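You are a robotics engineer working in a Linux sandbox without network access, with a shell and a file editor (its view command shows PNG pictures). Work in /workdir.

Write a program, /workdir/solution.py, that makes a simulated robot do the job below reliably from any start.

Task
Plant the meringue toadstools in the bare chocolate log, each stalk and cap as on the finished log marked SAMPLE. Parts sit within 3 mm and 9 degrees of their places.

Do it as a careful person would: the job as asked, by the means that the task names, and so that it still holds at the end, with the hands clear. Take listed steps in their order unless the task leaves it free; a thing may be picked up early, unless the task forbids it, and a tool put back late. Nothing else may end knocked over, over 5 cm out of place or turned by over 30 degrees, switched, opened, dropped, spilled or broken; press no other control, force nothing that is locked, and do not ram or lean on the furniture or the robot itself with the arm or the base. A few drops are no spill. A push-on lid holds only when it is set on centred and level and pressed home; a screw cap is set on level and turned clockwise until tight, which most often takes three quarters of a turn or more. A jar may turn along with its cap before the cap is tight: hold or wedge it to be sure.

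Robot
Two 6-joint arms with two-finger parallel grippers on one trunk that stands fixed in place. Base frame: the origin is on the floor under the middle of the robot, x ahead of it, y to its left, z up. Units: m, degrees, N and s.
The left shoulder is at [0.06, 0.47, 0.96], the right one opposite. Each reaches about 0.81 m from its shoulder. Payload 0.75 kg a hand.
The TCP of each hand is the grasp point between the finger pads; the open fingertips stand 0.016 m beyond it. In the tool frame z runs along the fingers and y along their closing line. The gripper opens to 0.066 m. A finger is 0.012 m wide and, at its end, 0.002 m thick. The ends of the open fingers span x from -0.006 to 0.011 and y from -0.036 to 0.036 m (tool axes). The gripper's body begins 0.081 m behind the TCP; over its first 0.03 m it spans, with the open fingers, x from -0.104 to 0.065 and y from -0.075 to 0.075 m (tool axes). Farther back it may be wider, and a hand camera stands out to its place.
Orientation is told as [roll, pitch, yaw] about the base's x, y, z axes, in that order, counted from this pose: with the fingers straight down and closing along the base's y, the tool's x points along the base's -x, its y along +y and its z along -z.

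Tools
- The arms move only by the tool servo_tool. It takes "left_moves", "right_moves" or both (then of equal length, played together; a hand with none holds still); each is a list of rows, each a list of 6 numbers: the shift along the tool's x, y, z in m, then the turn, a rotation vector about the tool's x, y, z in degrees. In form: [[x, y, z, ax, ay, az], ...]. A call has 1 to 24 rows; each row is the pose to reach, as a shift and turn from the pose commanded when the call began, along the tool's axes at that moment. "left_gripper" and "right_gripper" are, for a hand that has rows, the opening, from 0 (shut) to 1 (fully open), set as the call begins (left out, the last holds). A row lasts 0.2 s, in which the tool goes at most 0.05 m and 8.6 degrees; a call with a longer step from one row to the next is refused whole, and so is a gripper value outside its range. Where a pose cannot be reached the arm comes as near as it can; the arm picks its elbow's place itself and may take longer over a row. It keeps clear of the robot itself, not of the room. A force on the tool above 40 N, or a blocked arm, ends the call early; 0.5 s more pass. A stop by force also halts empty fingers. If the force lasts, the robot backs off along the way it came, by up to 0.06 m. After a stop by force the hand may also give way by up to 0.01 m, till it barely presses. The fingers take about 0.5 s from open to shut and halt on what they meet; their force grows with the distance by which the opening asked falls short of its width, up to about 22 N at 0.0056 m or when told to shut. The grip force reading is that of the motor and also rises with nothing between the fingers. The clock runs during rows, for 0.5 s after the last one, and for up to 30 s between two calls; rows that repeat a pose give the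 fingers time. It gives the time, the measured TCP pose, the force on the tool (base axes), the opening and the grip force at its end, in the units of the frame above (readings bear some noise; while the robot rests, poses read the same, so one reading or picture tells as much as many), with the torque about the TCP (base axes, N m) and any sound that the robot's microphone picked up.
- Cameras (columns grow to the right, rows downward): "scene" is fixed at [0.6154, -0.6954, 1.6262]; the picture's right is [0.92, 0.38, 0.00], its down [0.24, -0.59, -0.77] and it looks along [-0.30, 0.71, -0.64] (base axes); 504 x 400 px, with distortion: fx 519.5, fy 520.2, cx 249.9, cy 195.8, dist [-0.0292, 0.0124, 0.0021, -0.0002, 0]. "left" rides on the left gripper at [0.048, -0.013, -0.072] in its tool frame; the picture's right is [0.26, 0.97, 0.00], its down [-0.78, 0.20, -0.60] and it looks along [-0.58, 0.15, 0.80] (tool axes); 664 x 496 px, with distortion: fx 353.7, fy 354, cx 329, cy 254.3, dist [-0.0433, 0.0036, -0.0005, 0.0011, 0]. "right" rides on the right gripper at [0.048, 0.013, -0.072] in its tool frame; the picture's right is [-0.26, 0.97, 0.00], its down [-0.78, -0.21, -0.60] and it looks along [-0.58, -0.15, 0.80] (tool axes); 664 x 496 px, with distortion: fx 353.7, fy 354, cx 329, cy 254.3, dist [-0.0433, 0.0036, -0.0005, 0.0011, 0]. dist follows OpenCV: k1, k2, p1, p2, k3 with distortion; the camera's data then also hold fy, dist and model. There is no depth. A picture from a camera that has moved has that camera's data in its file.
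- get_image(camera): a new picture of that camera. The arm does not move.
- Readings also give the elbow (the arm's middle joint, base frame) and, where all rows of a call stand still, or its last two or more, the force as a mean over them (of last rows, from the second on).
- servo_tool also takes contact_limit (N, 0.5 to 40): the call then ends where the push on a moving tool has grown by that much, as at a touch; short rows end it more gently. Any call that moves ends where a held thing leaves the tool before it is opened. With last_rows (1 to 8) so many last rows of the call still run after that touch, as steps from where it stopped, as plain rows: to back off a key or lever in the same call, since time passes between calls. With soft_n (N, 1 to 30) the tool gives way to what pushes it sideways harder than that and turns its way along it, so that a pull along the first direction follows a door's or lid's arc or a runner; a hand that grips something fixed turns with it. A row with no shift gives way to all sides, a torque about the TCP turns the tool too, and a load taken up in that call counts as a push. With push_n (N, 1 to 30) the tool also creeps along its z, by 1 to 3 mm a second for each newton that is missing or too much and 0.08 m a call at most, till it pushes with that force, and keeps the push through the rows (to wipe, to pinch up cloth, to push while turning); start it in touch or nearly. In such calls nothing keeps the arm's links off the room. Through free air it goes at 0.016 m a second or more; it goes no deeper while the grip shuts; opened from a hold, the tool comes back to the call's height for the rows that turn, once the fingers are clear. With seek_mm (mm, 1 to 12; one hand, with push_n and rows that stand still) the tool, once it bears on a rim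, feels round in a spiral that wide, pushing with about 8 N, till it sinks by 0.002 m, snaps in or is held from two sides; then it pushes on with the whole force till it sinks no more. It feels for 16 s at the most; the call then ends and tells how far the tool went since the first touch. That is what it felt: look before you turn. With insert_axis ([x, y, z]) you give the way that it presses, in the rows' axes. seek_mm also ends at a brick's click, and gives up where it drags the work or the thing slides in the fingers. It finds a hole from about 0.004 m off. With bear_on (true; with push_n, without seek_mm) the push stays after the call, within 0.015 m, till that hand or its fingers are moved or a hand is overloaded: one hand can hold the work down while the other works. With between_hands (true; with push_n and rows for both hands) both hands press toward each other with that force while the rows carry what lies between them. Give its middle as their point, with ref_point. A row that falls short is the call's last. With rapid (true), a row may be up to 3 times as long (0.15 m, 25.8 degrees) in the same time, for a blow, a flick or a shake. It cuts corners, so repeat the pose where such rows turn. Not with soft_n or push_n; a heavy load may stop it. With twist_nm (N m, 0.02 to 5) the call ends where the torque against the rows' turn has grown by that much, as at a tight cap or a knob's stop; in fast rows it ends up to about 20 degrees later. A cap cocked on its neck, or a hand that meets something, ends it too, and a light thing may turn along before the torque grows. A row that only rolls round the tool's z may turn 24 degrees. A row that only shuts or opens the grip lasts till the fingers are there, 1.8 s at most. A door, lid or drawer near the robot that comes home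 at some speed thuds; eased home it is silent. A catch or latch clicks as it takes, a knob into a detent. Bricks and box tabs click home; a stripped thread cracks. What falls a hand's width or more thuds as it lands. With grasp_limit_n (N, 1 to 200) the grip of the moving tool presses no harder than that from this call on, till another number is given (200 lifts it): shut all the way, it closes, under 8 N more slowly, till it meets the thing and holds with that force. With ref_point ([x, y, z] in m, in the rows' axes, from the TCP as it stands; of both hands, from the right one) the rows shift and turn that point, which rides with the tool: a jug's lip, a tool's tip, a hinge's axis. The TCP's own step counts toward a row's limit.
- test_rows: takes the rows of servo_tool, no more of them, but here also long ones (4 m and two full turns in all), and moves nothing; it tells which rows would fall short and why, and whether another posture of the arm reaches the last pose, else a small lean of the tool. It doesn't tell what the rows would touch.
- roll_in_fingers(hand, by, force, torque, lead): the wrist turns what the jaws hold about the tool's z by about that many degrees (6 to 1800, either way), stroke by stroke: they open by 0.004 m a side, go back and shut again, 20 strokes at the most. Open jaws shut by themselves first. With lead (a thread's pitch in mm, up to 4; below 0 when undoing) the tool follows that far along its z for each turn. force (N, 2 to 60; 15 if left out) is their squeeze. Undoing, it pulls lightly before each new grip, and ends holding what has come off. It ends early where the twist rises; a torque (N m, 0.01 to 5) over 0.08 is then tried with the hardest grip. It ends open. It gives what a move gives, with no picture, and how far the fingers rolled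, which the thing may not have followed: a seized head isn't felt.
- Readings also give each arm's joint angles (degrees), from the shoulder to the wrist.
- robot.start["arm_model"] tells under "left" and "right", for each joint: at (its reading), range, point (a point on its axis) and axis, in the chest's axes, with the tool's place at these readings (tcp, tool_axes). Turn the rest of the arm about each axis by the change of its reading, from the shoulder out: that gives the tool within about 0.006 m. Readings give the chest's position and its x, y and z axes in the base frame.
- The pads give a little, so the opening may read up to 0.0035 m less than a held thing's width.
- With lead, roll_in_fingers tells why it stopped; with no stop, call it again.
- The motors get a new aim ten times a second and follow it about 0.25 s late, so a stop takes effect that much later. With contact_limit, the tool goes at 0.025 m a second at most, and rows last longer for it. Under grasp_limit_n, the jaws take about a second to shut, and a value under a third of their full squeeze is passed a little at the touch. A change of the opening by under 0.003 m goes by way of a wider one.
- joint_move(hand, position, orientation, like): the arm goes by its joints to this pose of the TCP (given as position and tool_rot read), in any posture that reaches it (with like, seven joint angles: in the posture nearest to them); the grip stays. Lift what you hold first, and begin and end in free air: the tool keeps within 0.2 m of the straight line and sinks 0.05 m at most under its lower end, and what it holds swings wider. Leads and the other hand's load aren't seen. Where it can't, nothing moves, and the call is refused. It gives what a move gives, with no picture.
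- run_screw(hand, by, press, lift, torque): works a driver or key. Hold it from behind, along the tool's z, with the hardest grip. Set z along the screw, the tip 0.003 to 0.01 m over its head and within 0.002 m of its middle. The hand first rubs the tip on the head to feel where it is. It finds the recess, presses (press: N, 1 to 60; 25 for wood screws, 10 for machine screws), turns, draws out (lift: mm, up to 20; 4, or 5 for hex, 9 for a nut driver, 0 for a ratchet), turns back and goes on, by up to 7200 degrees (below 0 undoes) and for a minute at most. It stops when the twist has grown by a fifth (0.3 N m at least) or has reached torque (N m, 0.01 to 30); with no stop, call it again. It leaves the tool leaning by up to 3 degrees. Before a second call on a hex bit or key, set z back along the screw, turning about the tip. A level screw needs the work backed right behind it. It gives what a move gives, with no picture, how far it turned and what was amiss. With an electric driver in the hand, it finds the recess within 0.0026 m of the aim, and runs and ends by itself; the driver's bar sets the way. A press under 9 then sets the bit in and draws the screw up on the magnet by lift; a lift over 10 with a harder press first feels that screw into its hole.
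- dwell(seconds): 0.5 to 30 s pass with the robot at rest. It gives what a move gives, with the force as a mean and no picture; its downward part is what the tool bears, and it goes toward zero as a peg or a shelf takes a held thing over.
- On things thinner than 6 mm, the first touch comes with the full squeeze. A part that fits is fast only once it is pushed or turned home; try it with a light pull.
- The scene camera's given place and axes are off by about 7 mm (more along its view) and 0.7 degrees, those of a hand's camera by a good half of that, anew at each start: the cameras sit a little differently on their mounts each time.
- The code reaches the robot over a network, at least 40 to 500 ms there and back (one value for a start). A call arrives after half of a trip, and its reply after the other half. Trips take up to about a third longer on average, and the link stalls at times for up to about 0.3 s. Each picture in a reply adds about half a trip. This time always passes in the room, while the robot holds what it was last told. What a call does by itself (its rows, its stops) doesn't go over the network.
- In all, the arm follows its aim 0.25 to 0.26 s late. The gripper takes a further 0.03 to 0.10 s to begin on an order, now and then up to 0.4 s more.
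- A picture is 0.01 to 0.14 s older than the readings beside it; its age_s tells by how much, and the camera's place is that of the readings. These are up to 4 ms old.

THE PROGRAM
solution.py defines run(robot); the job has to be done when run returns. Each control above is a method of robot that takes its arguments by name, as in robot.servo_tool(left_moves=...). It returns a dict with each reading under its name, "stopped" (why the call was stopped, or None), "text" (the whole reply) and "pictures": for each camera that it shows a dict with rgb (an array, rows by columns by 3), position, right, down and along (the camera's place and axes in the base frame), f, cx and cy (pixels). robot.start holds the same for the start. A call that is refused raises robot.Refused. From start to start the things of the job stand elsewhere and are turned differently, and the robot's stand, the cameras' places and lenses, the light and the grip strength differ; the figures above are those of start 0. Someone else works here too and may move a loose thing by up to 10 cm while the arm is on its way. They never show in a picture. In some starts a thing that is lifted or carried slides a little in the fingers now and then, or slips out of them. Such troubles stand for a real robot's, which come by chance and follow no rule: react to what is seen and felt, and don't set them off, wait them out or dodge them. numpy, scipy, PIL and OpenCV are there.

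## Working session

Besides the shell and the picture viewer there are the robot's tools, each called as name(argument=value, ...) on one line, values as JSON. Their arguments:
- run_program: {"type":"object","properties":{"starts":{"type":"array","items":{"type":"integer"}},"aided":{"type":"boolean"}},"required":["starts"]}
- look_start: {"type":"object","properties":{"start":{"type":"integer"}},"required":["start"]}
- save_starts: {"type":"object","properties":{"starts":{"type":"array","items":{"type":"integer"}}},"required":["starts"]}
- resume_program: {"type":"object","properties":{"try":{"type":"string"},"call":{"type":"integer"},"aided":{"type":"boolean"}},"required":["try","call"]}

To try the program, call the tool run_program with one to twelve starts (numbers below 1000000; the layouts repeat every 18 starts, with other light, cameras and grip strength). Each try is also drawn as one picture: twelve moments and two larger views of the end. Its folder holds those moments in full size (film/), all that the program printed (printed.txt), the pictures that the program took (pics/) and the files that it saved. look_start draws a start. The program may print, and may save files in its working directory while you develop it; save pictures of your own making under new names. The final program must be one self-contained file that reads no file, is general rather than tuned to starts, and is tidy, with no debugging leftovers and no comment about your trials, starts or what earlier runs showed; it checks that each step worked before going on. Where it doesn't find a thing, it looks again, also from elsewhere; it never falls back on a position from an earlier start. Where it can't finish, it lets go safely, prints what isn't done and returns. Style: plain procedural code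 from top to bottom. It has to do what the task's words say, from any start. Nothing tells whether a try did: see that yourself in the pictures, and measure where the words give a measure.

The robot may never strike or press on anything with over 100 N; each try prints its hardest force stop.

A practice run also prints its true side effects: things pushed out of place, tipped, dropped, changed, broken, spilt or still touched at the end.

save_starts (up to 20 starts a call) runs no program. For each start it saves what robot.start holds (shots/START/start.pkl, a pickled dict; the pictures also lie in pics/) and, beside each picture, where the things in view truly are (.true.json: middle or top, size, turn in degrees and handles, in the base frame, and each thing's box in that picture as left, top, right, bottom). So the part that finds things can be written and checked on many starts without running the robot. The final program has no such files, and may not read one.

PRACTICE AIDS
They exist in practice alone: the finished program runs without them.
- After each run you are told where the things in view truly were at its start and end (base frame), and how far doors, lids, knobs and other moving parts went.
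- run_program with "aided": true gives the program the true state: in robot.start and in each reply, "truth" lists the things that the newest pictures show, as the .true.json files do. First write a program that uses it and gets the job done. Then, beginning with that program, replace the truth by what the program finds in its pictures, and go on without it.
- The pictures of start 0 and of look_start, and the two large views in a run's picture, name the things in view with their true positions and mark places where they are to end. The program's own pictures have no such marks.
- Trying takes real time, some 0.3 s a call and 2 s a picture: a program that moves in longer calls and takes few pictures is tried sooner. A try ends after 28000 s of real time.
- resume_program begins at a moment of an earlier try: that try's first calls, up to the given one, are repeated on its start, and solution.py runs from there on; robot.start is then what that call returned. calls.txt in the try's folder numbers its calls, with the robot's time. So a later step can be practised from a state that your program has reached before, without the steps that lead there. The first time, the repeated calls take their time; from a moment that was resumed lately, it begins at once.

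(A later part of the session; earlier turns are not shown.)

```bash
cd /workdir; cat parts/42_shapes.py parts/45_tones.py parts/50_logs.py parts/55_parts.py
```

```text
# ---------------------------------------------------------------- shapes

STALKS = {"short": 0.036, "tall": 0.050}                        # heights
CAPS = {"yellow": 0.0176, "brown": 0.0196, "red": 0.0216}       # radii
FAMILIES = [list(STALKS)] + [[cap] for cap in CAPS]             # kinds that share a colour
CAP_HEIGHT, STALK_RADIUS = 0.0185, 0.009


def lathe(profile):
    angles = np.linspace(0, 2 * np.pi, 28, endpoint=False)
    return np.array([(r * np.cos(a), r * np.sin(a), z) for r, z in profile for a in angles]) / 1000


def stalk_shape(h):
    return [lathe([(7.7, 0), (9, 1.4), (9, 12), (8.4, h / 2), (6.8, h - 12), (5.2, h - 9.8)]),
            lathe([(5.2, h - 10), (5.2, h - 3), (3, h)])]


def cap_shape(r):
    return [lathe([(r - 1.5, 0.3), (r, 2)] + [(r * np.cos(a), 7.5 + 11 * np.sin(a)) for a in np.linspace(0, 1.45, 8)])]


# Convex pieces of each kind of part, standing on the origin with z up.
SHAPES = {kind: stalk_shape(1000 * h) for kind, h in STALKS.items()} | {kind: cap_shape(1000 * r) for kind, r in CAPS.items()}


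# ---------------------------------------------------------------- colours

def raw_tones(view):
    """Red and blue against green, and green itself, as logarithms; NaN on the fingers."""
    red, green, blue = cv2.split(np.log(cv2.GaussianBlur(view["rgb"].astype(np.float32), (0, 0), 0.8) + 2))
    result = cv2.merge([red - green, blue - green, green])
    result[finger_mask(view, margin=3) > 0] = np.nan
    return result


def learn_wood(arm, views):
    """The table fills most of what the survey shows; its hue is this camera's reference for all colours."""
    seen = np.vstack([raw_tones(view)[:200:4, ::4].reshape(-1, 3) for view in views])
    seen = seen[np.isfinite(seen[:, 0])]
    arm["wood"] = np.median(seen[seen[:, 2] > np.median(seen[:, 2]) - 0.3], 0)
    for _ in range(5):
        arm["wood"] = np.median(seen[length((seen - arm["wood"])[:, :2]) < 0.05], 0)


def tones(view):
    """Redness, blueness and brightness compared with the table's wood."""
    if "tones" not in view:
        result = raw_tones(view) - view["arm"]["wood"]
        upper = result[:300:4, ::4].reshape(-1, 3)
        wood = upper[(length(upper[:, :2]) < 0.035) & (upper[:, 2] > -0.5), 2]
        result[..., 2] -= np.percentile(wood, 65) if len(wood) > 200 else 0.1
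        view["tones"] = result
    return view["tones"]


def ramp(value, zero, one):
    return np.clip((value - zero) / (one - zero), 0, 1)


def likeness(view, stuff):
    """How much each pixel looks like that stuff, from 0 to 1."""
    stuff = "meringue" if stuff in STALKS else stuff
    if stuff not in view:
        red, blue, light = cv2.split(tones(view))
        if stuff == "pale":
            result = ramp(blue, 0.02, 0.07) * ramp(red, -0.01, -0.045) * ramp(light, -0.7, -0.4)
        elif stuff == "meringue":
            cool = ramp(blue - 0.07 * np.maximum(light, 0), 0.122, 0.147)
            result = likeness(view, "pale") * (1 - (0.3 + 0.55 * view.get("marble", 0)) * cool)
        elif stuff == "red":
            result = ramp(red, 0.22, 0.5) * ramp(blue, -0.15, -0.03)
        elif stuff == "brown":
            result = ramp(red, 0.12, 0.23) * ramp(red, 0.5, 0.4) * ramp(blue, -0.04, -0.16) * ramp(light, -1.2, -0.9)
        elif stuff == "yellow":
            result = ramp(blue, -0.12, -0.4) * ramp(red, 0.22, 0.14) * ramp(red, -0.12, -0.04)
        elif stuff == "moss":
            result = ramp(red, 0.05, -0.25) * ramp(blue, 0.0, -0.2)
        elif stuff == "wood":
            result = ramp(np.hypot(red, blue), 0.08, 0.04) * ramp(light, -0.6, -0.4)
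        else:
            result = ramp(light, -0.25, -0.6)
        if stuff in CAPS:
            flecks = cv2.getStructuringElement(cv2.MORPH_ELLIPSE, (7, 7))
            result = np.where(np.isnan(result), np.nan, cv2.morphologyEx(np.nan_to_num(result), cv2.MORPH_CLOSE, flecks))
        view[stuff] = result.astype(np.float32)
    return view[stuff]


def edges_across(view, points, normals, reach, stuff=None):
    """The sharpest changes of colour across an outline, as fit_edges needs them; best with that stuff inside only."""
    if "plain" not in view:
        view["plain"] = np.where(np.isnan(tones(view)), np.nan, view["rgb"]).astype(np.float32)
    colours, size = scan(view, view["plain"], points, normals, reach)
    slope = ndimage.gaussian_filter1d(colours, 1.5, axis=1, order=1) / (colours.mean(2, keepdims=True) / 2 + 70)
    strength = ((slope ** 2).sum(2) + 24 * slope.var(2)) ** 0.25 * np.exp(-0.3 * np.linspace(-1, 1, slope.shape[1]) ** 2)
    if stuff:
        aside = 2.5 * size[:, None] * normals
        inner = scan(view, likeness(view, "pale" if stuff in STALKS else stuff), points - aside, normals, reach)[0]
        outer = scan(view, likeness(view, stuff), points + aside, normals, reach)[0]
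        strength *= (0.1 + inner) * (1 - 0.7 * np.nan_to_num(outer))
    offsets, peak = strongest(strength)
    seen = np.isfinite(strength[:, strength.shape[1] // 2])
    return points[seen], normals[seen], offsets[seen], ramp(peak, 0.04, 0.13)[seen], size[seen]


def from_above(views, stuff, grid, farthest=0.45):
    """What each view shows of that stuff at the grid's points; NaN where it does not see them."""
    layers = [sample(likeness(view, stuff), project(view, grid), np.nan) for view in views]
    return np.array([np.where(length(grid - view["camera"][:3, 3]) < farthest, layer, np.nan)
                     for view, layer in zip(views, layers)])


def mean_seen(values, axis=0, damping=0.01):
    return np.nansum(values, axis) / (np.isfinite(values).sum(axis) + damping)


# ---------------------------------------------------------------- logs and board

PLATE, BOARD, LOG = (0.28, 0.11, 0.003), (0.36, 0.125, 0.008), (0.25, 0.076, 0.035)
HOLES = np.array([(0.096 - 0.048 * k, 0.008 * (-1) ** k, LOG[2]) for k in range(5)])
HOLE_RADIUS, HOLE_DEPTH, SOCKET_DEPTH = 0.01025, 0.013, 0.008
CELL = 0.004
TABLE = np.stack(np.meshgrid(np.arange(0.16, 0.78, CELL), np.arange(-0.62, 0.74, CELL), [0.0], indexing="ij"), -1)[:, :, 0]


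def block(size, where):
    corners = np.mgrid[-1:2:2, -1:2:2, 0:3:2].reshape(3, -1).T * size / 2
    return apply(where, corners)


def upright(place, yaw=0.0):
    return pose(turn([0, 0, yaw]), place)


def table_level(points):
    """A first idea of the table's height: most of the well-seen points lie on or just above it."""
    heights = points[(points[:, 0] > 0.25) & (points[:, 0] < 0.7), 2]
    return np.percentile(heights, 15) - 0.005


def find_slabs(views, stuff, size, level, count):
    """Rough poses of the flat rectangles of that stuff that lie on the table."""
    inner = mean_seen(from_above(views, stuff, TABLE + level * UP))
    outer = mean_seen(from_above(views, "wood", TABLE + level * UP))
    offsets = np.stack(np.meshgrid(*[np.arange(-55, 56) * CELL] * 2, indexing="ij"), -1)
    yaws, scores = np.radians(np.arange(0, 180, 3)), []
    for yaw in yaws:
        beyond = (np.abs(offsets @ turn([0, 0, yaw])[:2, :2]) - np.array(size[:2]) / 2).max(2)
        inside, ring = 1.0 * (beyond < 0), 1.0 * (beyond >= 0) * (beyond < 0.016)
        scores.append(cv2.filter2D(inner - outer, -1, inside / inside.sum(), borderType=cv2.BORDER_CONSTANT)
                      + cv2.filter2D(outer - inner, -1, ring / ring.sum(), borderType=cv2.BORDER_CONSTANT))
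    best, score, found = np.argmax(scores, 0), np.max(scores, 0), []
    while len(found) < count and score.max() > 0.8:
        cell = np.unravel_index(score.argmax(), score.shape)
        found.append(upright(TABLE[cell] + level * UP, yaws[best[cell]]))
        score[(np.abs(apply(inverse(found[-1]), TABLE)[..., :2]) < 0.8 * np.array(size[:2])).all(2)] = 0
    return found


def fit_slab(views, stuff, size, guess, load=None):
    def edges(view, where, reach):
        cover = [block(load, where)] if load else []
        return edges_across(view, *outline(view, [block(size, where)], 120, cover), reach, stuff)

    near = [view for view in views if length(view["camera"][:3, 3] - guess[:3, 3]) < 0.5]
    return fit_edges(near, edges, guess, np.r_[[0.005] * 3, 0.002, 0.002, 0.05], (16, 10, 6, 4, 3))[0]


def facing(views, log):
    """The log's pose or its half turn, whichever has the holes where the pictures show them."""
    disc = np.array([(r * np.cos(a), r * np.sin(a), 0) for r in (0.003, 0.007) for a in np.arange(8) * np.pi / 4])
    options = [log, log @ upright([0, 0, 0], np.pi)]
    light = [np.nanmean([sample(tones(view)[..., 2].copy(), project(view, apply(option, HOLES[:, None] + disc)), np.nan)
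                         for view in views if (view["camera"][2, 3] - log[2, 3]) > 0.5 * length(view["camera"][:3, 3] - log[:3, 3])])
             for option in options]
    return options[np.argmin(light)]


def rim_edges(view, log, holes, reach):
    angles = np.linspace(0, 2 * np.pi, 28, endpoint=False)
    spokes = np.c_[np.cos(angles), np.sin(angles), 0 * angles]
    points = apply(log, (HOLES[holes][:, None] + HOLE_RADIUS * spokes).reshape(-1, 3))
    along = np.tile(np.cross(spokes, UP), (len(holes), 1)) @ log[:3, :3].T
    return edges_across(view, points, unit(np.cross(along, points - view["camera"][:3, 3])), reach)


def fit_log(views, guess, holes, spread):
    """The log's pose from its plate's outline and the rims of these empty holes."""
    def edges(view, where, reach):
        found = [edges_across(view, *outline(view, [block(PLATE, where)], 150, [block(LOG, where)]), reach, "dark")]
        if holes:
            found.append(rim_edges(view, where, holes, min(reach, 5)))
        return [np.concatenate(column) for column in zip(*found)]

    return fit_edges(views, edges, guess, spread, (14, 8, 5, 3))[0]


# ---------------------------------------------------------------- parts

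SUNK = HOLE_DEPTH - 0.0005      # so much of a planted stalk is hidden
LYING = 92                      # the lean of a stalk on its side


def solids(kind, where, sunk=0.0):
    """The part's convex pieces, without so much of its foot as is sunk in a hole."""
    return [apply(where, np.maximum(piece, [-1, -1, sunk])) for piece in SHAPES[kind]]


def middle(kind, where):
    return apply(where, UP * STALKS.get(kind, CAP_HEIGHT) / 2)


def seeing(views, place, count=5):
    """The nearest views that show the place clear of the fingers."""
    clear = [view for view in views if length(view["camera"][:3, 3] - place) < 0.5
             and np.isfinite(sample(tones(view), project(view, place[None]), np.nan)).all()]
    return sorted(clear, key=lambda view: length(view["camera"][:3, 3] - place))[:count]


def shift_grid(reach, step, heights=(0.0,)):
    steps = np.arange(-round(reach / step), round(reach / step) + 1) * step
    return np.stack(np.meshgrid(steps, steps, heights), -1).reshape(-1, 3)


def best_match(views, kind, guess, shifts=np.zeros((1, 3)), sunk=0.0, band=0.0025):
    """The shift of the guess whose outline best parts the part's colour from its surroundings: contrast and pose."""
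    contrasts = [np.zeros((len(shifts), 0))]
    for view in views:
        points, normals = outline(view, solids(kind, guess, sunk), 30)
        if len(points):
            deep, inner, outer = (sample(likeness(view, kind), project(view, points + shifts[:, None] + d * normals), np.nan)
                                  for d in (-0.005, -0.002, band))
            contrasts.append((deep + inner) / 2 - outer)
    score = mean_seen(np.hstack(contrasts), 1, damping=8)
    return score.max(), shifted(guess, shifts[score.argmax()])


def fit_part(views, kind, guess, spread, sunk=0.0):
    def edges(view, where, reach):
        return edges_across(view, *outline(view, solids(kind, where, sunk), 80), reach, kind)

    nearest = min(length(view["camera"][:3, 3] - guess[:3, 3]) for view in views)
    return fit_edges(views, edges, guess, spread, (int(np.clip(1.5 / nearest, 6, 14)), 6, 4, 3))


def refit(views, kind, guess, reach, spread, sunk=0.0):
    """A part's pose within reach of the guess, and a score: a part that is truly there gets about 1.3 to 2."""
    contrast, where = best_match(views, kind, guess, shift_grid(reach, 0.002), sunk)
    if contrast < 0.15:
        return guess, 0.0
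    where, share = fit_part(views, kind, where, spread, sunk)
    return where, share + best_match(views, kind, where, sunk=sunk)[0]


def best_fits(views, kind, guesses, shifts, count, sunk=0.0):
    """Poses and scores that the most promising of these guesses lead to."""
    rough = sorted((best_match(views, kind, guess, shifts, sunk, band=0.0035) for guess in guesses), key=lambda match: -match[0])
    finer = [best_match(views, kind, guess, shift_grid(0.006, 0.002, (-0.002, 0, 0.002)), sunk)[1] for _, guess in rough[:count]]
    return [refit(views, kind, guess, 0, np.r_[0.004, 0.004, 0.003, [0.15] * 3], sunk) for guess in finer]


def attitudes(tilts, step):
    """Every way of leaning by these tilts, all round in that step (degrees)."""
    return [turn([0, 0, yaw]) @ turn([0, np.radians(tilt), 0])
            for tilt in tilts for yaw in np.radians(np.arange(0, 360, step if tilt % 180 else 360))]


def resting(kind, spot, attitude=np.eye(3)):
    """The part's pose in that attitude, its middle over the spot and its lowest point as high as the spot."""
    where = pose(attitude)
    return shifted(where, spot - middle(kind, where) * [1, 1, 0] - np.vstack(solids(kind, where))[:, 2].min() * UP)


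def part_at(job, views, kind, spot, ways):
    """The best fit of that kind of part resting near the spot in one of these ways."""
    heights = np.unique(np.round(surface(job, spot + shift_grid(0.016, 0.016)) - spot[2], 3))
    fits = best_fits(views, kind, [resting(kind, spot, way) for way in ways], shift_grid(0.012, 0.004, heights), 4)
    parts = [loose_part(job, kind, *fit) for fit in fits]
    return max((part for part in parts if -0.008 < part["float"] < 0.005), key=lambda part: part["score"], default=dict(parts[0], score=0))


def loose_part(job, kind, where, score):
    """A part's record. 'float' is how far it seems to hover over what it rests on, 'sunk' how deep it is in a hole."""
    if lean(where) < 7:
        where = shifted(upright(middle(kind, where)), -middle(kind, np.eye(4)))
    x, y, z = apply(inverse(job["log"]), where[:3, 3])
    if length(HOLES[:, :2] - [x, y]).min() < 0.012 and z < 0.08:
        return {"kind": kind, "pose": where, "score": score, "float": 0, "sunk": np.clip(LOG[2] - z - 0.0005, 0, SUNK)}
    return {"kind": kind, "pose": where, "score": score, "float": room(job, np.vstack(solids(kind, where)))[0].min(), "sunk": 0}


def find_parts(job, views, kinds, area, thorough=False):
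    """Parts of these kinds in that area of the table that aren't known yet; if thorough, also those that lie askew."""
    if kinds[0] in STALKS:
        ways = attitudes((0, LYING), 15) + attitudes((45, 65, 115, 135) * thorough, 30)
    else:
        ways = attitudes((0,) + (20, 40, 65, 150, 180) * thorough, 45)
    ground = TABLE + surface(job, TABLE)[..., None] * UP
    layer = mean_seen(from_above(views, kinds[0], ground + 0.012 * UP), damping=0.4)
    blobs = ndimage.gaussian_filter(layer, 1) - ndimage.gaussian_filter(layer, 7)
    peaks = np.argwhere((blobs == ndimage.maximum_filter(blobs, 5)) & (blobs > 0.17) & area)
    known, found = standing(job), []
    for cell in sorted(map(tuple, peaks), key=lambda cell: -blobs[cell])[:24]:
        centre = ground[cell] + 0.012 * UP
        near = seeing(views, centre, 4)
        if len(near) >= min(len(views), 2) and all(distance_to(part, centre) > 0.004 for part in known + found):
            best = max((part_at(job, near, kind, ground[cell], ways) for kind in kinds), key=lambda part: part["score"])
            if best["score"] > (1.4 if thorough else 1.25) and is_new(known + found, best):
                found.append(best)
    return found


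def is_new(known, part):
    return all(distance_to(other, middle(part["kind"], part["pose"])) > 0.003 for other in known)


def distance_to(part, points):
    """About how far the points lie outside the part."""
    kind, local = part["kind"], apply(inverse(part["pose"]), points)
    height, side, along = STALKS.get(kind, CAP_HEIGHT), length(local[..., :2]), local[..., 2]
    if kind in STALKS:
        side = side - np.interp(along, [0.012, height - 0.012, height], [STALK_RADIUS, 0.0075, 0.005])
    else:
        side = side - CAPS[kind] * np.interp(along, [0.008, 0.013, height], [1, 0.9, 0.45])
    return box_distance(np.stack([side, np.abs(along - height / 2) - height / 2], -1))


def box_distance(beyond):
    return length(np.maximum(beyond, 0)) + np.minimum(np.moveaxis(beyond, -1, 0).copy().max(0), 0)


def seat(log, hole, stalk=None):
    """Where a stalk stands in that hole or, given that stalk's kind, where the cap sits on it."""
    rise = STALKS[stalk] - SOCKET_DEPTH if stalk else 0
    return pose(place=apply(log, HOLES[hole] + (rise - HOLE_DEPTH) * UP))


def toadstool(log, slot):
    """The slot's stalk and cap as they are meant to be on that log."""
    return [{"kind": slot["stalk"], "pose": seat(log, slot["hole"])},
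            {"kind": slot["cap"], "pose": seat(log, slot["hole"], slot["stalk"])}]


def in_place(kind, where, meant):
    """Whether a part is at its place, as nearly as the pictures can tell."""
    miss = middle(kind, where) - middle(kind, meant)
    return bool(length(miss[:2]) < 0.004 and abs(miss[2]) < 0.003 and lean(where) < 9)


def at_seat(views, kind, meant):
    """Pose and score of such a part at its place, where it may sit properly or be caught askew."""
    proper = refit(views, kind, meant, 0.004, np.r_[0.0015, 0.0015, 0.0006, [0.015] * 3], SUNK * (kind in STALKS))
    mouth, inside = (HOLE_DEPTH, 0.002) if kind in STALKS else (SOCKET_DEPTH, 0.006)
    guesses = [pose(way, meant[:3, 3] + mouth * UP - inside * way[:, 2]) for way in attitudes((0, 20, 40), 45)]
    caught = [(where, score) for where, score in best_fits(views, kind, guesses, shift_grid(0.004, 0.004), 3)
              if score > proper[1] + 0.1 and (lean(where) > 9 or length(gap(meant, where)[:2]) > 0.005)]
    return max(caught, key=lambda fit: fit[1], default=proper)


def read_toadstools(views, log):
    """For each hole of the log the stalk and cap that the pictures show best: contrast, stalk, cap."""
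    return [max((best_match(seeing(views, middle(cap, where), 6), cap, where, shift_grid(0.002, 0.002))[0], stalk, cap)
                for stalk in STALKS for cap in CAPS for where in [seat(log, hole, stalk)])
            for hole in range(len(HOLES))]
```

```bash
cd /workdir; cat parts/60_plan.py parts/70_survey.py parts/75_scene.py
```

```text
# ---------------------------------------------------------------- room for the hand

def lattice(low, high, step):
    axes = [np.linspace(a, b, int((b - a) / step) + 2) for a, b in zip(low, high)]
    return np.stack(np.meshgrid(*axes), -1).reshape(-1, 3)


# Points all over the gripper's rail, its two camera housings and the wrist, and over one finger.
BODY = np.vstack([lattice((-0.027, -0.076, -0.106), (0.024, 0.076, -0.08), 0.018),
                  lattice((0.04, -0.024, -0.092), (0.066, 0.024, -0.068), 0.016),
                  lattice((-0.105, -0.028, -0.135), (-0.05, 0.028, -0.098), 0.02),
                  lattice((-0.035, -0.028, -0.22), (0.028, 0.028, -0.115), 0.03)])
FINGER_POINTS = np.vstack([FINGER[0][:4] + s * (FINGER[0][4:] - FINGER[0][:4]) for s in np.linspace(0, 1, 10) ** 1.3] + [FINGER[1]])


def hand_points(opening):
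    finger = FINGER_POINTS + [0, opening / 2, 0]
    return np.vstack([finger, finger * [1, -1, 1], BODY])


def slabs(job):
    return [(size, job[log]) for log in ("log", "sample") for size in (PLATE, LOG)] + [(BOARD, board) for board in job["boards"]]


def standing(job):
    """Everything small that the hand could knock over."""
    on_logs = [toadstool(job["sample"], slot) + toadstool(job["log"], slot)[:slot["planted"]] for slot in job["slots"]]
    return sum(on_logs, job["parts"])


def beyond_edge(size, where, points):
    """How far the points lie outside a slab, seen from above."""
    return box_distance(np.abs(apply(inverse(where), points * [1, 1, 0] + where[2, 3] * UP)[..., :2]) - np.array(size[:2]) / 2)


def surface(job, points):
    """The height of the table, the board or a log under each point."""
    return np.max([np.where(beyond_edge(size, where, points) < 0, where[2, 3] + size[2], job["level"]) for size, where in slabs(job)], 0)


def room(job, points, skip=None):
    """The points' distances from the table, board and logs, and from the small things on them, up to 3 cm."""
    firm, frail = np.minimum(points[..., 2] - job["level"], 0.03), np.full(points.shape[:-1], 0.03)
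    for size, where in slabs(job):
        low = points[..., 2] < where[2, 3] + size[2] + 0.03
        beyond = np.abs(apply(inverse(where), points[low]) - size[2] / 2 * UP) - np.array(size) / 2
        firm[low] = np.minimum(firm[low], box_distance(beyond))
    for part in standing(job):
        near = length(points - part["pose"][:3, 3]) < STALKS.get(part["kind"], 0.025) + 0.03
        if part is not skip and near.any():
            frail[near] = np.minimum(frail[near], distance_to(part, points[near]))
    return firm, frail


def table_cells(points):
    cells = np.round((points[..., :2] - TABLE[0, 0, :2]) / CELL).astype(int)
    return tuple(np.moveaxis(np.clip(cells, 0, np.array(TABLE.shape[:2]) - 1), -1, 0))


def free_spots(job, skip=None):
    """Well-spread places on the table or the board where a part can be set down, the roomiest first."""
    spots = TABLE[job["level ground"]]
    spots[:, 2] = surface(job, spots)
    space = np.min([beyond_edge(PLATE, job[log], spots) for log in ("log", "sample")], 0) + 0.015
    for part in job["parts"]:
        if part is not skip:
            space = np.minimum(space, length((spots - middle(part["kind"], part["pose"]))[:, :2]))
    chosen = []
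    while len(chosen) < 20 and space.max(initial=0) > 0.05:
        chosen.append(spots[space.argmax()])
        space[length(spots - chosen[-1]) < 0.05] = 0
    return chosen


# ---------------------------------------------------------------- choosing grips

HEADINGS = np.array([upright([0, 0, 0], a) for a in np.radians(np.arange(0, 360, 10))])
LOWEST_TIP = {"short": 0.015, "tall": 0.02} | dict.fromkeys(CAPS, 0.0022)      # over the part's base
PAD = np.array([0.0032, 0, 0.016])                                             # middle of the fingertips
CAP_RIM = 0.0055                                                               # where a cap is widest
RELEASE_PLAY = 0.008            # by how much the fingers open to let go
SHORT_OF_SEAT = 0.0015          # a part is let go so far over its seat
EXTRA_MOVE = 4                  # costs are in points; an easy move has about one
EASE = 0.002                    # by how much a move under way may cut into the margins that it was planned with


def side_grip(kind, tilt, depth, cost):
    """A grip across the part: the fingers tilted from its axis and reaching past that by the depth."""
    axes, pad = hand_axes(0, tilt), PAD - depth * UP
    height = LOWEST_TIP[kind] - ((FINGER[0][:4] - pad) @ axes[2]).min()
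    if kind in CAPS and abs(tilt) > 60:
        height = CAP_RIM
    return {"pose": pose(axes, UP * height - axes @ pad), "width": 2 * CAPS.get(kind, STALK_RADIUS), "cost": cost}


def end_grip(kind, side):
    """A grip on both ends of a stalk."""
    axes = np.c_[[0, side, 0], side * UP, [1, 0, 0]]
    return {"pose": pose(axes, middle(kind, np.eye(4)) - axes @ (PAD - 0.004 * UP)), "width": STALKS[kind], "cost": 4}


def grips_for(part):
    """Grips that suit the way the part rests; each one's pose is the tool's in the part's frame."""
    kind = part["kind"]
    if kind in STALKS and lean(part["pose"]) > 45:
        tilts = (-50, -45, -40, -35, 45, 50, 55, 60, *range(70, 131, 10), *range(-130, -69, 10))
        return [side_grip(kind, tilt, 0.0038, 0.5) for tilt in tilts] + [end_grip(kind, side) for side in (1, -1)]
    if lean(part["pose"]) > 45:
        return [side_grip(kind, tilt, 0.004, 0.5) for tilt in range(-180, 180, 5)]
    tilts = range(0 if lean(part["pose"]) < 25 else -30, 61, 5)
    return [side_grip(kind, tilt, 0.002 if kind in CAPS else 0.007, ((tilt - 15) / 35) ** 2) for tilt in tilts]


def squared(where):
    """The same part's pose, turned about its axis so that its y axis is level."""
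    axis = where[:3, 2]
    level = unit(np.cross(UP, axis)) if abs(axis[2]) < 0.999 else unit(np.cross(axis, [1, 0, 0]))
    return pose(np.c_[np.cross(level, axis), level, axis], where[:3, 3])


def tool_options(job, arm, where, grips, ease):
    """For each grip on a part at that pose, the tool poses all round it and how hard they are for the arm."""
    tools = (squared(where) @ HEADINGS @ np.array(grips)[:, None]).reshape(-1, 4, 4)
    raised = tools + np.outer([0, 0, 0.025, 0], [0, 0, 0, 1])
    lowest = (tools[:, 2, :3] @ BODY.T).min(1) + tools[:, 2, 3]
    usable = (stretch(arm, raised) < STRETCH - 0.004 + 3 * ease) & (tools[:, 2, 2] < -0.35) & (lowest > job["level"] + 0.004)
    cost = np.full(len(tools), np.inf)
    if usable.any():
        q, allowed = rough_posture(arm, tools[usable])
        effort = (4 * ramp(stretch(arm, raised[usable]), 0.55, STRETCH) ** 2 + (q[:, 3] / 1.5) ** 2 + (q[:, 5] / 2) ** 2
                  + ramp(q[:, 4], 0.6, 0.3) + 2 * ramp(q[:, 4], 1.85, 2.1))
        cost[usable] = np.where(allowed & rough_posture(arm, raised[usable])[1], effort, np.inf)
    return list(zip(tools.reshape(len(grips), -1, 4, 4), cost.reshape(len(grips), -1)))


def best_tool(job, tools, cost, opening, ease, skip=None, seen_high=0.0):
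    """The easiest of these tool poses that has room, also on the way down to it: its cost and the pose, or None."""
    hand = hand_points(opening)
    doubt = np.interp(hand[:, 2], [-0.08, 0.016], [0.005, 0])
    best = (np.inf, None)
    for k in np.argsort(cost):
        if not cost[k] < best[0]:
            break
        points = apply(tools[k], hand) + (np.array([0, 0.012, 0.025]) - seen_high)[:, None, None] * UP
        if (points[0, :, 2] - doubt).min() > job["level"] - ease:
            firm, frail = (distance - doubt for distance in room(job, points, skip))
            if firm.min() > 0.0008 - ease / 2 and frail.min() > 0.002 - ease:
                crowding = (4 * np.exp(-frail.min() / 0.005) + 2 * np.exp(-firm[:, hand[:, 2] < -0.02].min() / 0.005)
                            + 3 * job["clutter"][table_cells(points[0, -len(BODY):])].any())
                best = min(best, (cost[k] + crowding, tools[k]), key=lambda option: option[0])
    return best


def leaving(job, arm, where, ease):
    """The easiest tool pose that has the held part at that pose: its cost and the pose, or None."""
    options = tool_options(job, arm, where, [inverse(arm["load"]["pose"])], ease)[0]
    return best_tool(job, *options, arm["load"]["width"] + RELEASE_PLAY, ease)


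def cheapest(plans):
    return min(filter(None, plans), key=lambda plan: plan["cost"], default=None)


def plan_move(job, part, goal, ease, skip, limit=np.inf):
    """The easiest way for one hand to take the part to the goal, or None if there is none under the limit."""
    grips, options, best = grips_for(part), [], None
    for arm in job["arms"].values():
        failures = job["failures"].count((arm["hand"], part["kind"]))
        ends = [tool_options(job, arm, where, [grip["pose"] for grip in grips], ease) for where in (part["pose"], goal["pose"])]
        for grip, takes, gives in zip(grips, *ends):
            cost = grip["cost"] + failures * job["chance"].uniform(0, 3)
            options.append((cost + takes[1].min() + gives[1].min(), cost, arm, grip, takes, gives))
    for least, cost, arm, grip, takes, gives in sorted(options, key=lambda option: option[0]):
        if not least < limit:
            break
        cost += best_tool(job, *gives, grip["width"] + RELEASE_PLAY, ease, skip)[0]
        for play, pinch in ((0.014, 0), (0.008, 1)):
            if cost + pinch + takes[1].min() < limit:
                opening = grip["width"] + play
                taking, tool = best_tool(job, *takes, opening, ease, skip, np.clip(part["float"], -0.002, 0.002))
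                if cost + pinch + taking < limit:
                    limit = cost + pinch + taking
                    best = {"cost": limit, "part": part, "goal": goal, "arm": arm, "grip": grip, "tool": tool,
                            "opening": opening, "ease": ease}
    return best


def slot_goal(job, slot, kind):
    """A goal tells where a part is let go, and from how much higher it has to be lowered straight."""
    part = toadstool(job["log"], slot)[kind in CAPS]
    return {"pose": shifted(part["pose"], SHORT_OF_SEAT * UP), "slot": slot,
            "depth": (SOCKET_DEPTH if kind in CAPS else HOLE_DEPTH) - SHORT_OF_SEAT}


def spot_goal(where):
    return {"pose": where, "depth": 0.0, "slot": None}


def on_log(job, part):
    return beyond_edge(LOG, job["log"], middle(part["kind"], part["pose"])) < 0.003


def plan_relay(job, part, goal, ease, limit=np.inf):
    """A move to a free spot from which the part is easier to take on: upright if possible, else lying a better way."""
    kind, spots, fallen, best = part["kind"], free_spots(job, part), lean(part["pose"]) > 45, None
    stages = [(upright(spot), goal, EXTRA_MOVE, 8 if fallen or on_log(job, part) else np.inf) for spot in spots]
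    if fallen:
        # A cap that is let go on its edge topples onto its base.
        ways, drop = (attitudes((LYING,), 45), 0) if kind in STALKS else (attitudes((60, 70), 45), 0.008)
        stages += [(resting(kind, spot + drop * UP, way), spot_goal(upright(spot)), 3 * EXTRA_MOVE, np.inf)
                   for way in ways for spot in spots]
    for rest, onward, extra, stranded in stages:
        first = limit > extra + 2 and plan_move(job, part, spot_goal(rest), ease, part, limit - extra)
        if first:
            then = onward and plan_move(job, dict(part, pose=rest, float=0), onward, ease, part, limit - extra - first["cost"])
            cost = first["cost"] + extra + (then["cost"] if then else stranded)
            if cost < limit:
                best, limit = dict(first, cost=cost), cost - 0.5
    return best


def plan_clearing(job, ease):
    """A move that takes a stray part off the log, the topmost first; or None."""
    strays = [part for part in job["parts"] if on_log(job, part)]
    for part in sorted(strays, key=lambda part: -middle(part["kind"], part["pose"])[2]):
        goals = [slot_goal(job, slot, kind) for _, slot, kind in wanted(job) if kind == part["kind"]]
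        plan = plan_relay(job, part, goals[0] if goals else None, ease)
        if plan:
            return plan
    return None


def wanted(job):
    """The parts still to be planted: rank, slot and kind. Low things come first, as they stand in nobody's way."""
    return [(2 * step + (slot["stalk"] == "tall"), slot, kind) for slot in job["slots"]
            for step, kind in enumerate((slot["stalk"], slot["cap"])) if step >= slot["planted"]]


def pairings(job, kind, ease):
    """Which loose part of that kind best goes to which slot: rank, part, goal and the plan of a direct move."""
    needs = [(rank, slot_goal(job, slot, kind)) for rank, slot, other in wanted(job) if other == kind]
    parts = [part for part in job["parts"] if part["kind"] == kind]
    plans = [[plan_move(job, part, goal, ease, part) for _, goal in needs] for part in parts]
    costs = [[(min(plan["cost"], 11) if plan else 12) + 100 * max(0, 1.45 - part["score"]) for plan in row]
             for row, part in zip(plans, parts)]
    return [(needs[n][0], parts[p], needs[n][1], plans[p][n])
            for p, n in zip(*linear_sum_assignment(np.reshape(costs, (len(parts), len(needs)))))]


def next_plan(job):
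    """The next move toward the finished log, with narrower margins where there is no other way; or None."""
    for ease in (0, EASE, 2 * EASE):
        clearing = plan_clearing(job, ease)
        if clearing:
            return clearing
        for rank in sorted({rank for rank, _, _ in wanted(job)}):
            kinds = sorted({kind for other, _, kind in wanted(job) if other == rank})
            pairs = [pair[1:] for kind in kinds for pair in pairings(job, kind, ease)
                     if pair[0] == rank and pair[2]["slot"]["planted"] == rank // 2]
            best = cheapest(plan for _, _, plan in pairs)
            if best is None or best["cost"] > 2 * EXTRA_MOVE:
                for part, goal, _ in pairs:
                    best = plan_relay(job, part, goal, ease, best["cost"] if best else np.inf) or best
            if best:
                return best
    return None


# ---------------------------------------------------------------- survey

# For the left hand, mirrored for the right: x, y, z, heading, tilt.
SURVEY = np.array([(0.26, 0.44, 1.16, 10, -8), (0.42, 0.44, 1.13, 0, 0), (0.40, 0.38, 1.14, -85, 0), (0.44, 0.28, 1.09, -10, 22),
                   (0.42, 0.20, 1.12, -35, 5), (0.34, 0.18, 1.12, 45, 0), (0.25, 0.16, 1.15, 0, -5), (0.30, 0.08, 1.08, -50, 22),
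                   (0.40, 0.12, 1.12, -85, 15), (0.47, 0.12, 1.08, -40, 36)])
VARIATIONS = np.array([(0, 0, 0, 0, 0), (-0.02, 0.02, 0, 18, -4), (0.01, -0.02, 0, -18, 4)])
PARKING = (0.27, 0.52, 1.17, 0, 0)


def station(arm, x, y, z, heading, tilt):
    side = np.sign(arm["shoulder"][1])
    return within_reach(arm, pose(hand_axes(side * heading, tilt), [x, side * y, z]))


def sweep(robot, arm, goal):
    return follow(robot, arm, sweep_to(arm, arm["q"], posture_for(arm, goal)))


def survey(job):
    """Pictures of the whole table by one hand after the other, each time from somewhat different places."""
    robot, views = job["robot"], []
    for arm in job["arms"].values():
        for place in SURVEY + VARIATIONS[job["surveys"] % len(VARIATIONS)]:
            sweep(robot, arm, station(arm, *place))
            views.append(take_view(robot, arm))
        sweep(robot, arm, station(arm, *PARKING))
    job["surveys"] += 1
    return views


# ---------------------------------------------------------------- taking stock

def mark_marble(job, view):
    view["marble"] = silhouette(view, [block(BOARD, board) for board in job["boards"]], margin=4)
    return view


def look(job, arm):
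    return mark_marble(job, take_view(job["robot"], arm))


def find_fixtures(job, views):
    """Note the board and the table's level; returns the two logs' poses, or fewer if they aren't seen."""
    logs = [fit_slab(views, "dark", PLATE, guess, load=LOG) for guess in find_slabs(views, "dark", PLATE, job["level"], 2)]
    if len(logs) == 2:
        job["level"] = np.mean([log[2, 3] for log in logs])
        job["boards"] = [fit_slab(views, "pale", BOARD, guess) for guess in find_slabs(views, "pale", BOARD, job["level"], 1)]
    for view in views:
        mark_marble(job, view)
    return logs


def read_sample(job, views, logs):
    """Tell the finished log from the bare one and note what belongs in each hole; False if that isn't clear."""
    readings = [(read_toadstools(views, log @ upright([0, 0, 0], yaw)), k, yaw) for k, log in enumerate(logs) for yaw in (0, np.pi)]
    toadstools, k, yaw = max(readings, key=lambda reading: sum(contrast for contrast, _, _ in reading[0]))
    if min(toadstools)[0] < 0.25:
        return False
    job["sample"], job["log"] = logs[k] @ upright([0, 0, 0], yaw), facing(views, logs[1 - k])
    job["slots"] = [{"hole": hole, "stalk": stalk, "cap": cap, "planted": 0} for hole, (_, stalk, cap) in enumerate(toadstools)]
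    print("sample:", ", ".join("%s on %s" % (cap, stalk) for _, stalk, cap in toadstools))
    return True


def follow_logs(job, logs):
    """Take over the logs' new poses: each is the nearer one, and faces the way it did."""
    before = [job["log"], job["sample"]]
    logs = min(logs, logs[::-1], key=lambda pair: sum(length(gap(old, new)[:3]) for old, new in zip(before, pair)))
    job["log"], job["sample"] = (new @ upright([0, 0, 0], np.pi * (old[:3, 0] @ new[:3, 0] < 0)) for old, new in zip(before, logs))


def inspect_slot(job, views, slot):
    """Count what sits properly in the slot; what sits there badly, or is of the wrong kind, is a loose part."""
    slot["planted"] = 0
    for step, kinds in ((1, CAPS), (0, STALKS)):
        meant = toadstool(job["log"], slot)[step]
        near = seeing(views, middle(meant["kind"], meant["pose"]), 6)
        where, score, kind = max(((*at_seat(near, kind, meant["pose"]), kind) for kind in kinds), key=lambda fit: fit[1])
        if score > 1.2:
            right = kind == meant["kind"] and in_place(kind, where, meant["pose"])
            slot["planted"] = step + right
            if not right:
                job["parts"].append(loose_part(job, kind, where, score))
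            return


def map_table(job, views):
    """Where the table or the board is flat and empty, and where things stand that are no part of the job."""
    known = [block(*slab) for slab in slabs(job)] + [piece for part in standing(job) for piece in solids(part["kind"], part["pose"])]
    grid = TABLE + job["level"] * UP
    wood = from_above(views, "wood", grid, 0.6)
    for view, layer in zip(views, wood):
        layer[sample(silhouette(view, known, margin=8), project(view, grid)) > 0] = np.nan
    foreign = np.isfinite(wood).any(0) & ~(wood > 0.4).any(0) & (TABLE[..., 0] > 0.4)
    job["clutter"] = ndimage.binary_dilation(ndimage.binary_opening(foreign, iterations=2), iterations=3)
    # Whatever lies between things that rest on the table is table too, and not the floor beyond its edge.
    feet = np.vstack([block(*slab) for slab in slabs(job)] + [middle(part["kind"], part["pose"]) for part in job["parts"]])
    table = cv2.fillConvexPoly(np.zeros(TABLE.shape[:2], np.uint8), cv2.convexHull(np.int32(table_cells(feet)[::-1]).T.copy()), 1)
    level = ndimage.binary_erosion((table > 0) & ~job["clutter"], iterations=5)
    for board in job["boards"]:
        level &= np.abs(beyond_edge(BOARD, board, TABLE)) > 0.028
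    job["level ground"] = level & (TABLE[..., 0] < 0.5)


def take_stock(job, views):
    """Work out from a survey what is planted and where the loose parts are."""
    job["parts"] = []
    for slot in job["slots"]:
        inspect_slot(job, views, slot)
    for kinds in FAMILIES:
        needed = sum(kind in kinds for _, _, kind in wanted(job)) - sum(part["kind"] in kinds for part in job["parts"])
        if needed > 0:
            found = find_parts(job, views, kinds, TABLE[..., 0] < 0.7)
            job["parts"] += [part for part in found if part["score"] > 1.5]
            if sum(part["score"] > 1.5 for part in found) < needed:
                job["parts"] += find_parts(job, views, kinds, TABLE[..., 0] < 0.7, thorough=True)
            job["parts"] += [part for part in found if is_new(job["parts"], part)]
    map_table(job, views)
    job["sure"] = True


def get_to_know(job):
    """Calibrate the hands, read the sample and take stock; False if the logs can't be made out."""
    robot, arms, views = job["robot"], job["arms"], []
    sweep(robot, arms["right"], station(arms["right"], *PARKING))
    for _ in VARIATIONS:
        latest = survey(job)
        views += latest
        fingers_seen = [calibrate_fingers(arm, [view for view in views if view["arm"] is arm]) for arm in arms.values()]
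        for arm in arms.values():
            learn_wood(arm, [view for view in latest if view["arm"] is arm])
        job["level"] = table_level(calibrate(arms, views))
        logs = find_fixtures(job, latest)
        if all(fingers_seen) and len(logs) == 2 and read_sample(job, latest, logs):
            take_stock(job, latest)
            return True
    return False


def look_again(job):
    for arm in job["arms"].values():
        park(job, arm)
    views = survey(job)
    logs = find_fixtures(job, views)
    if len(logs) == 2:
        follow_logs(job, logs)
    take_stock(job, views)
```

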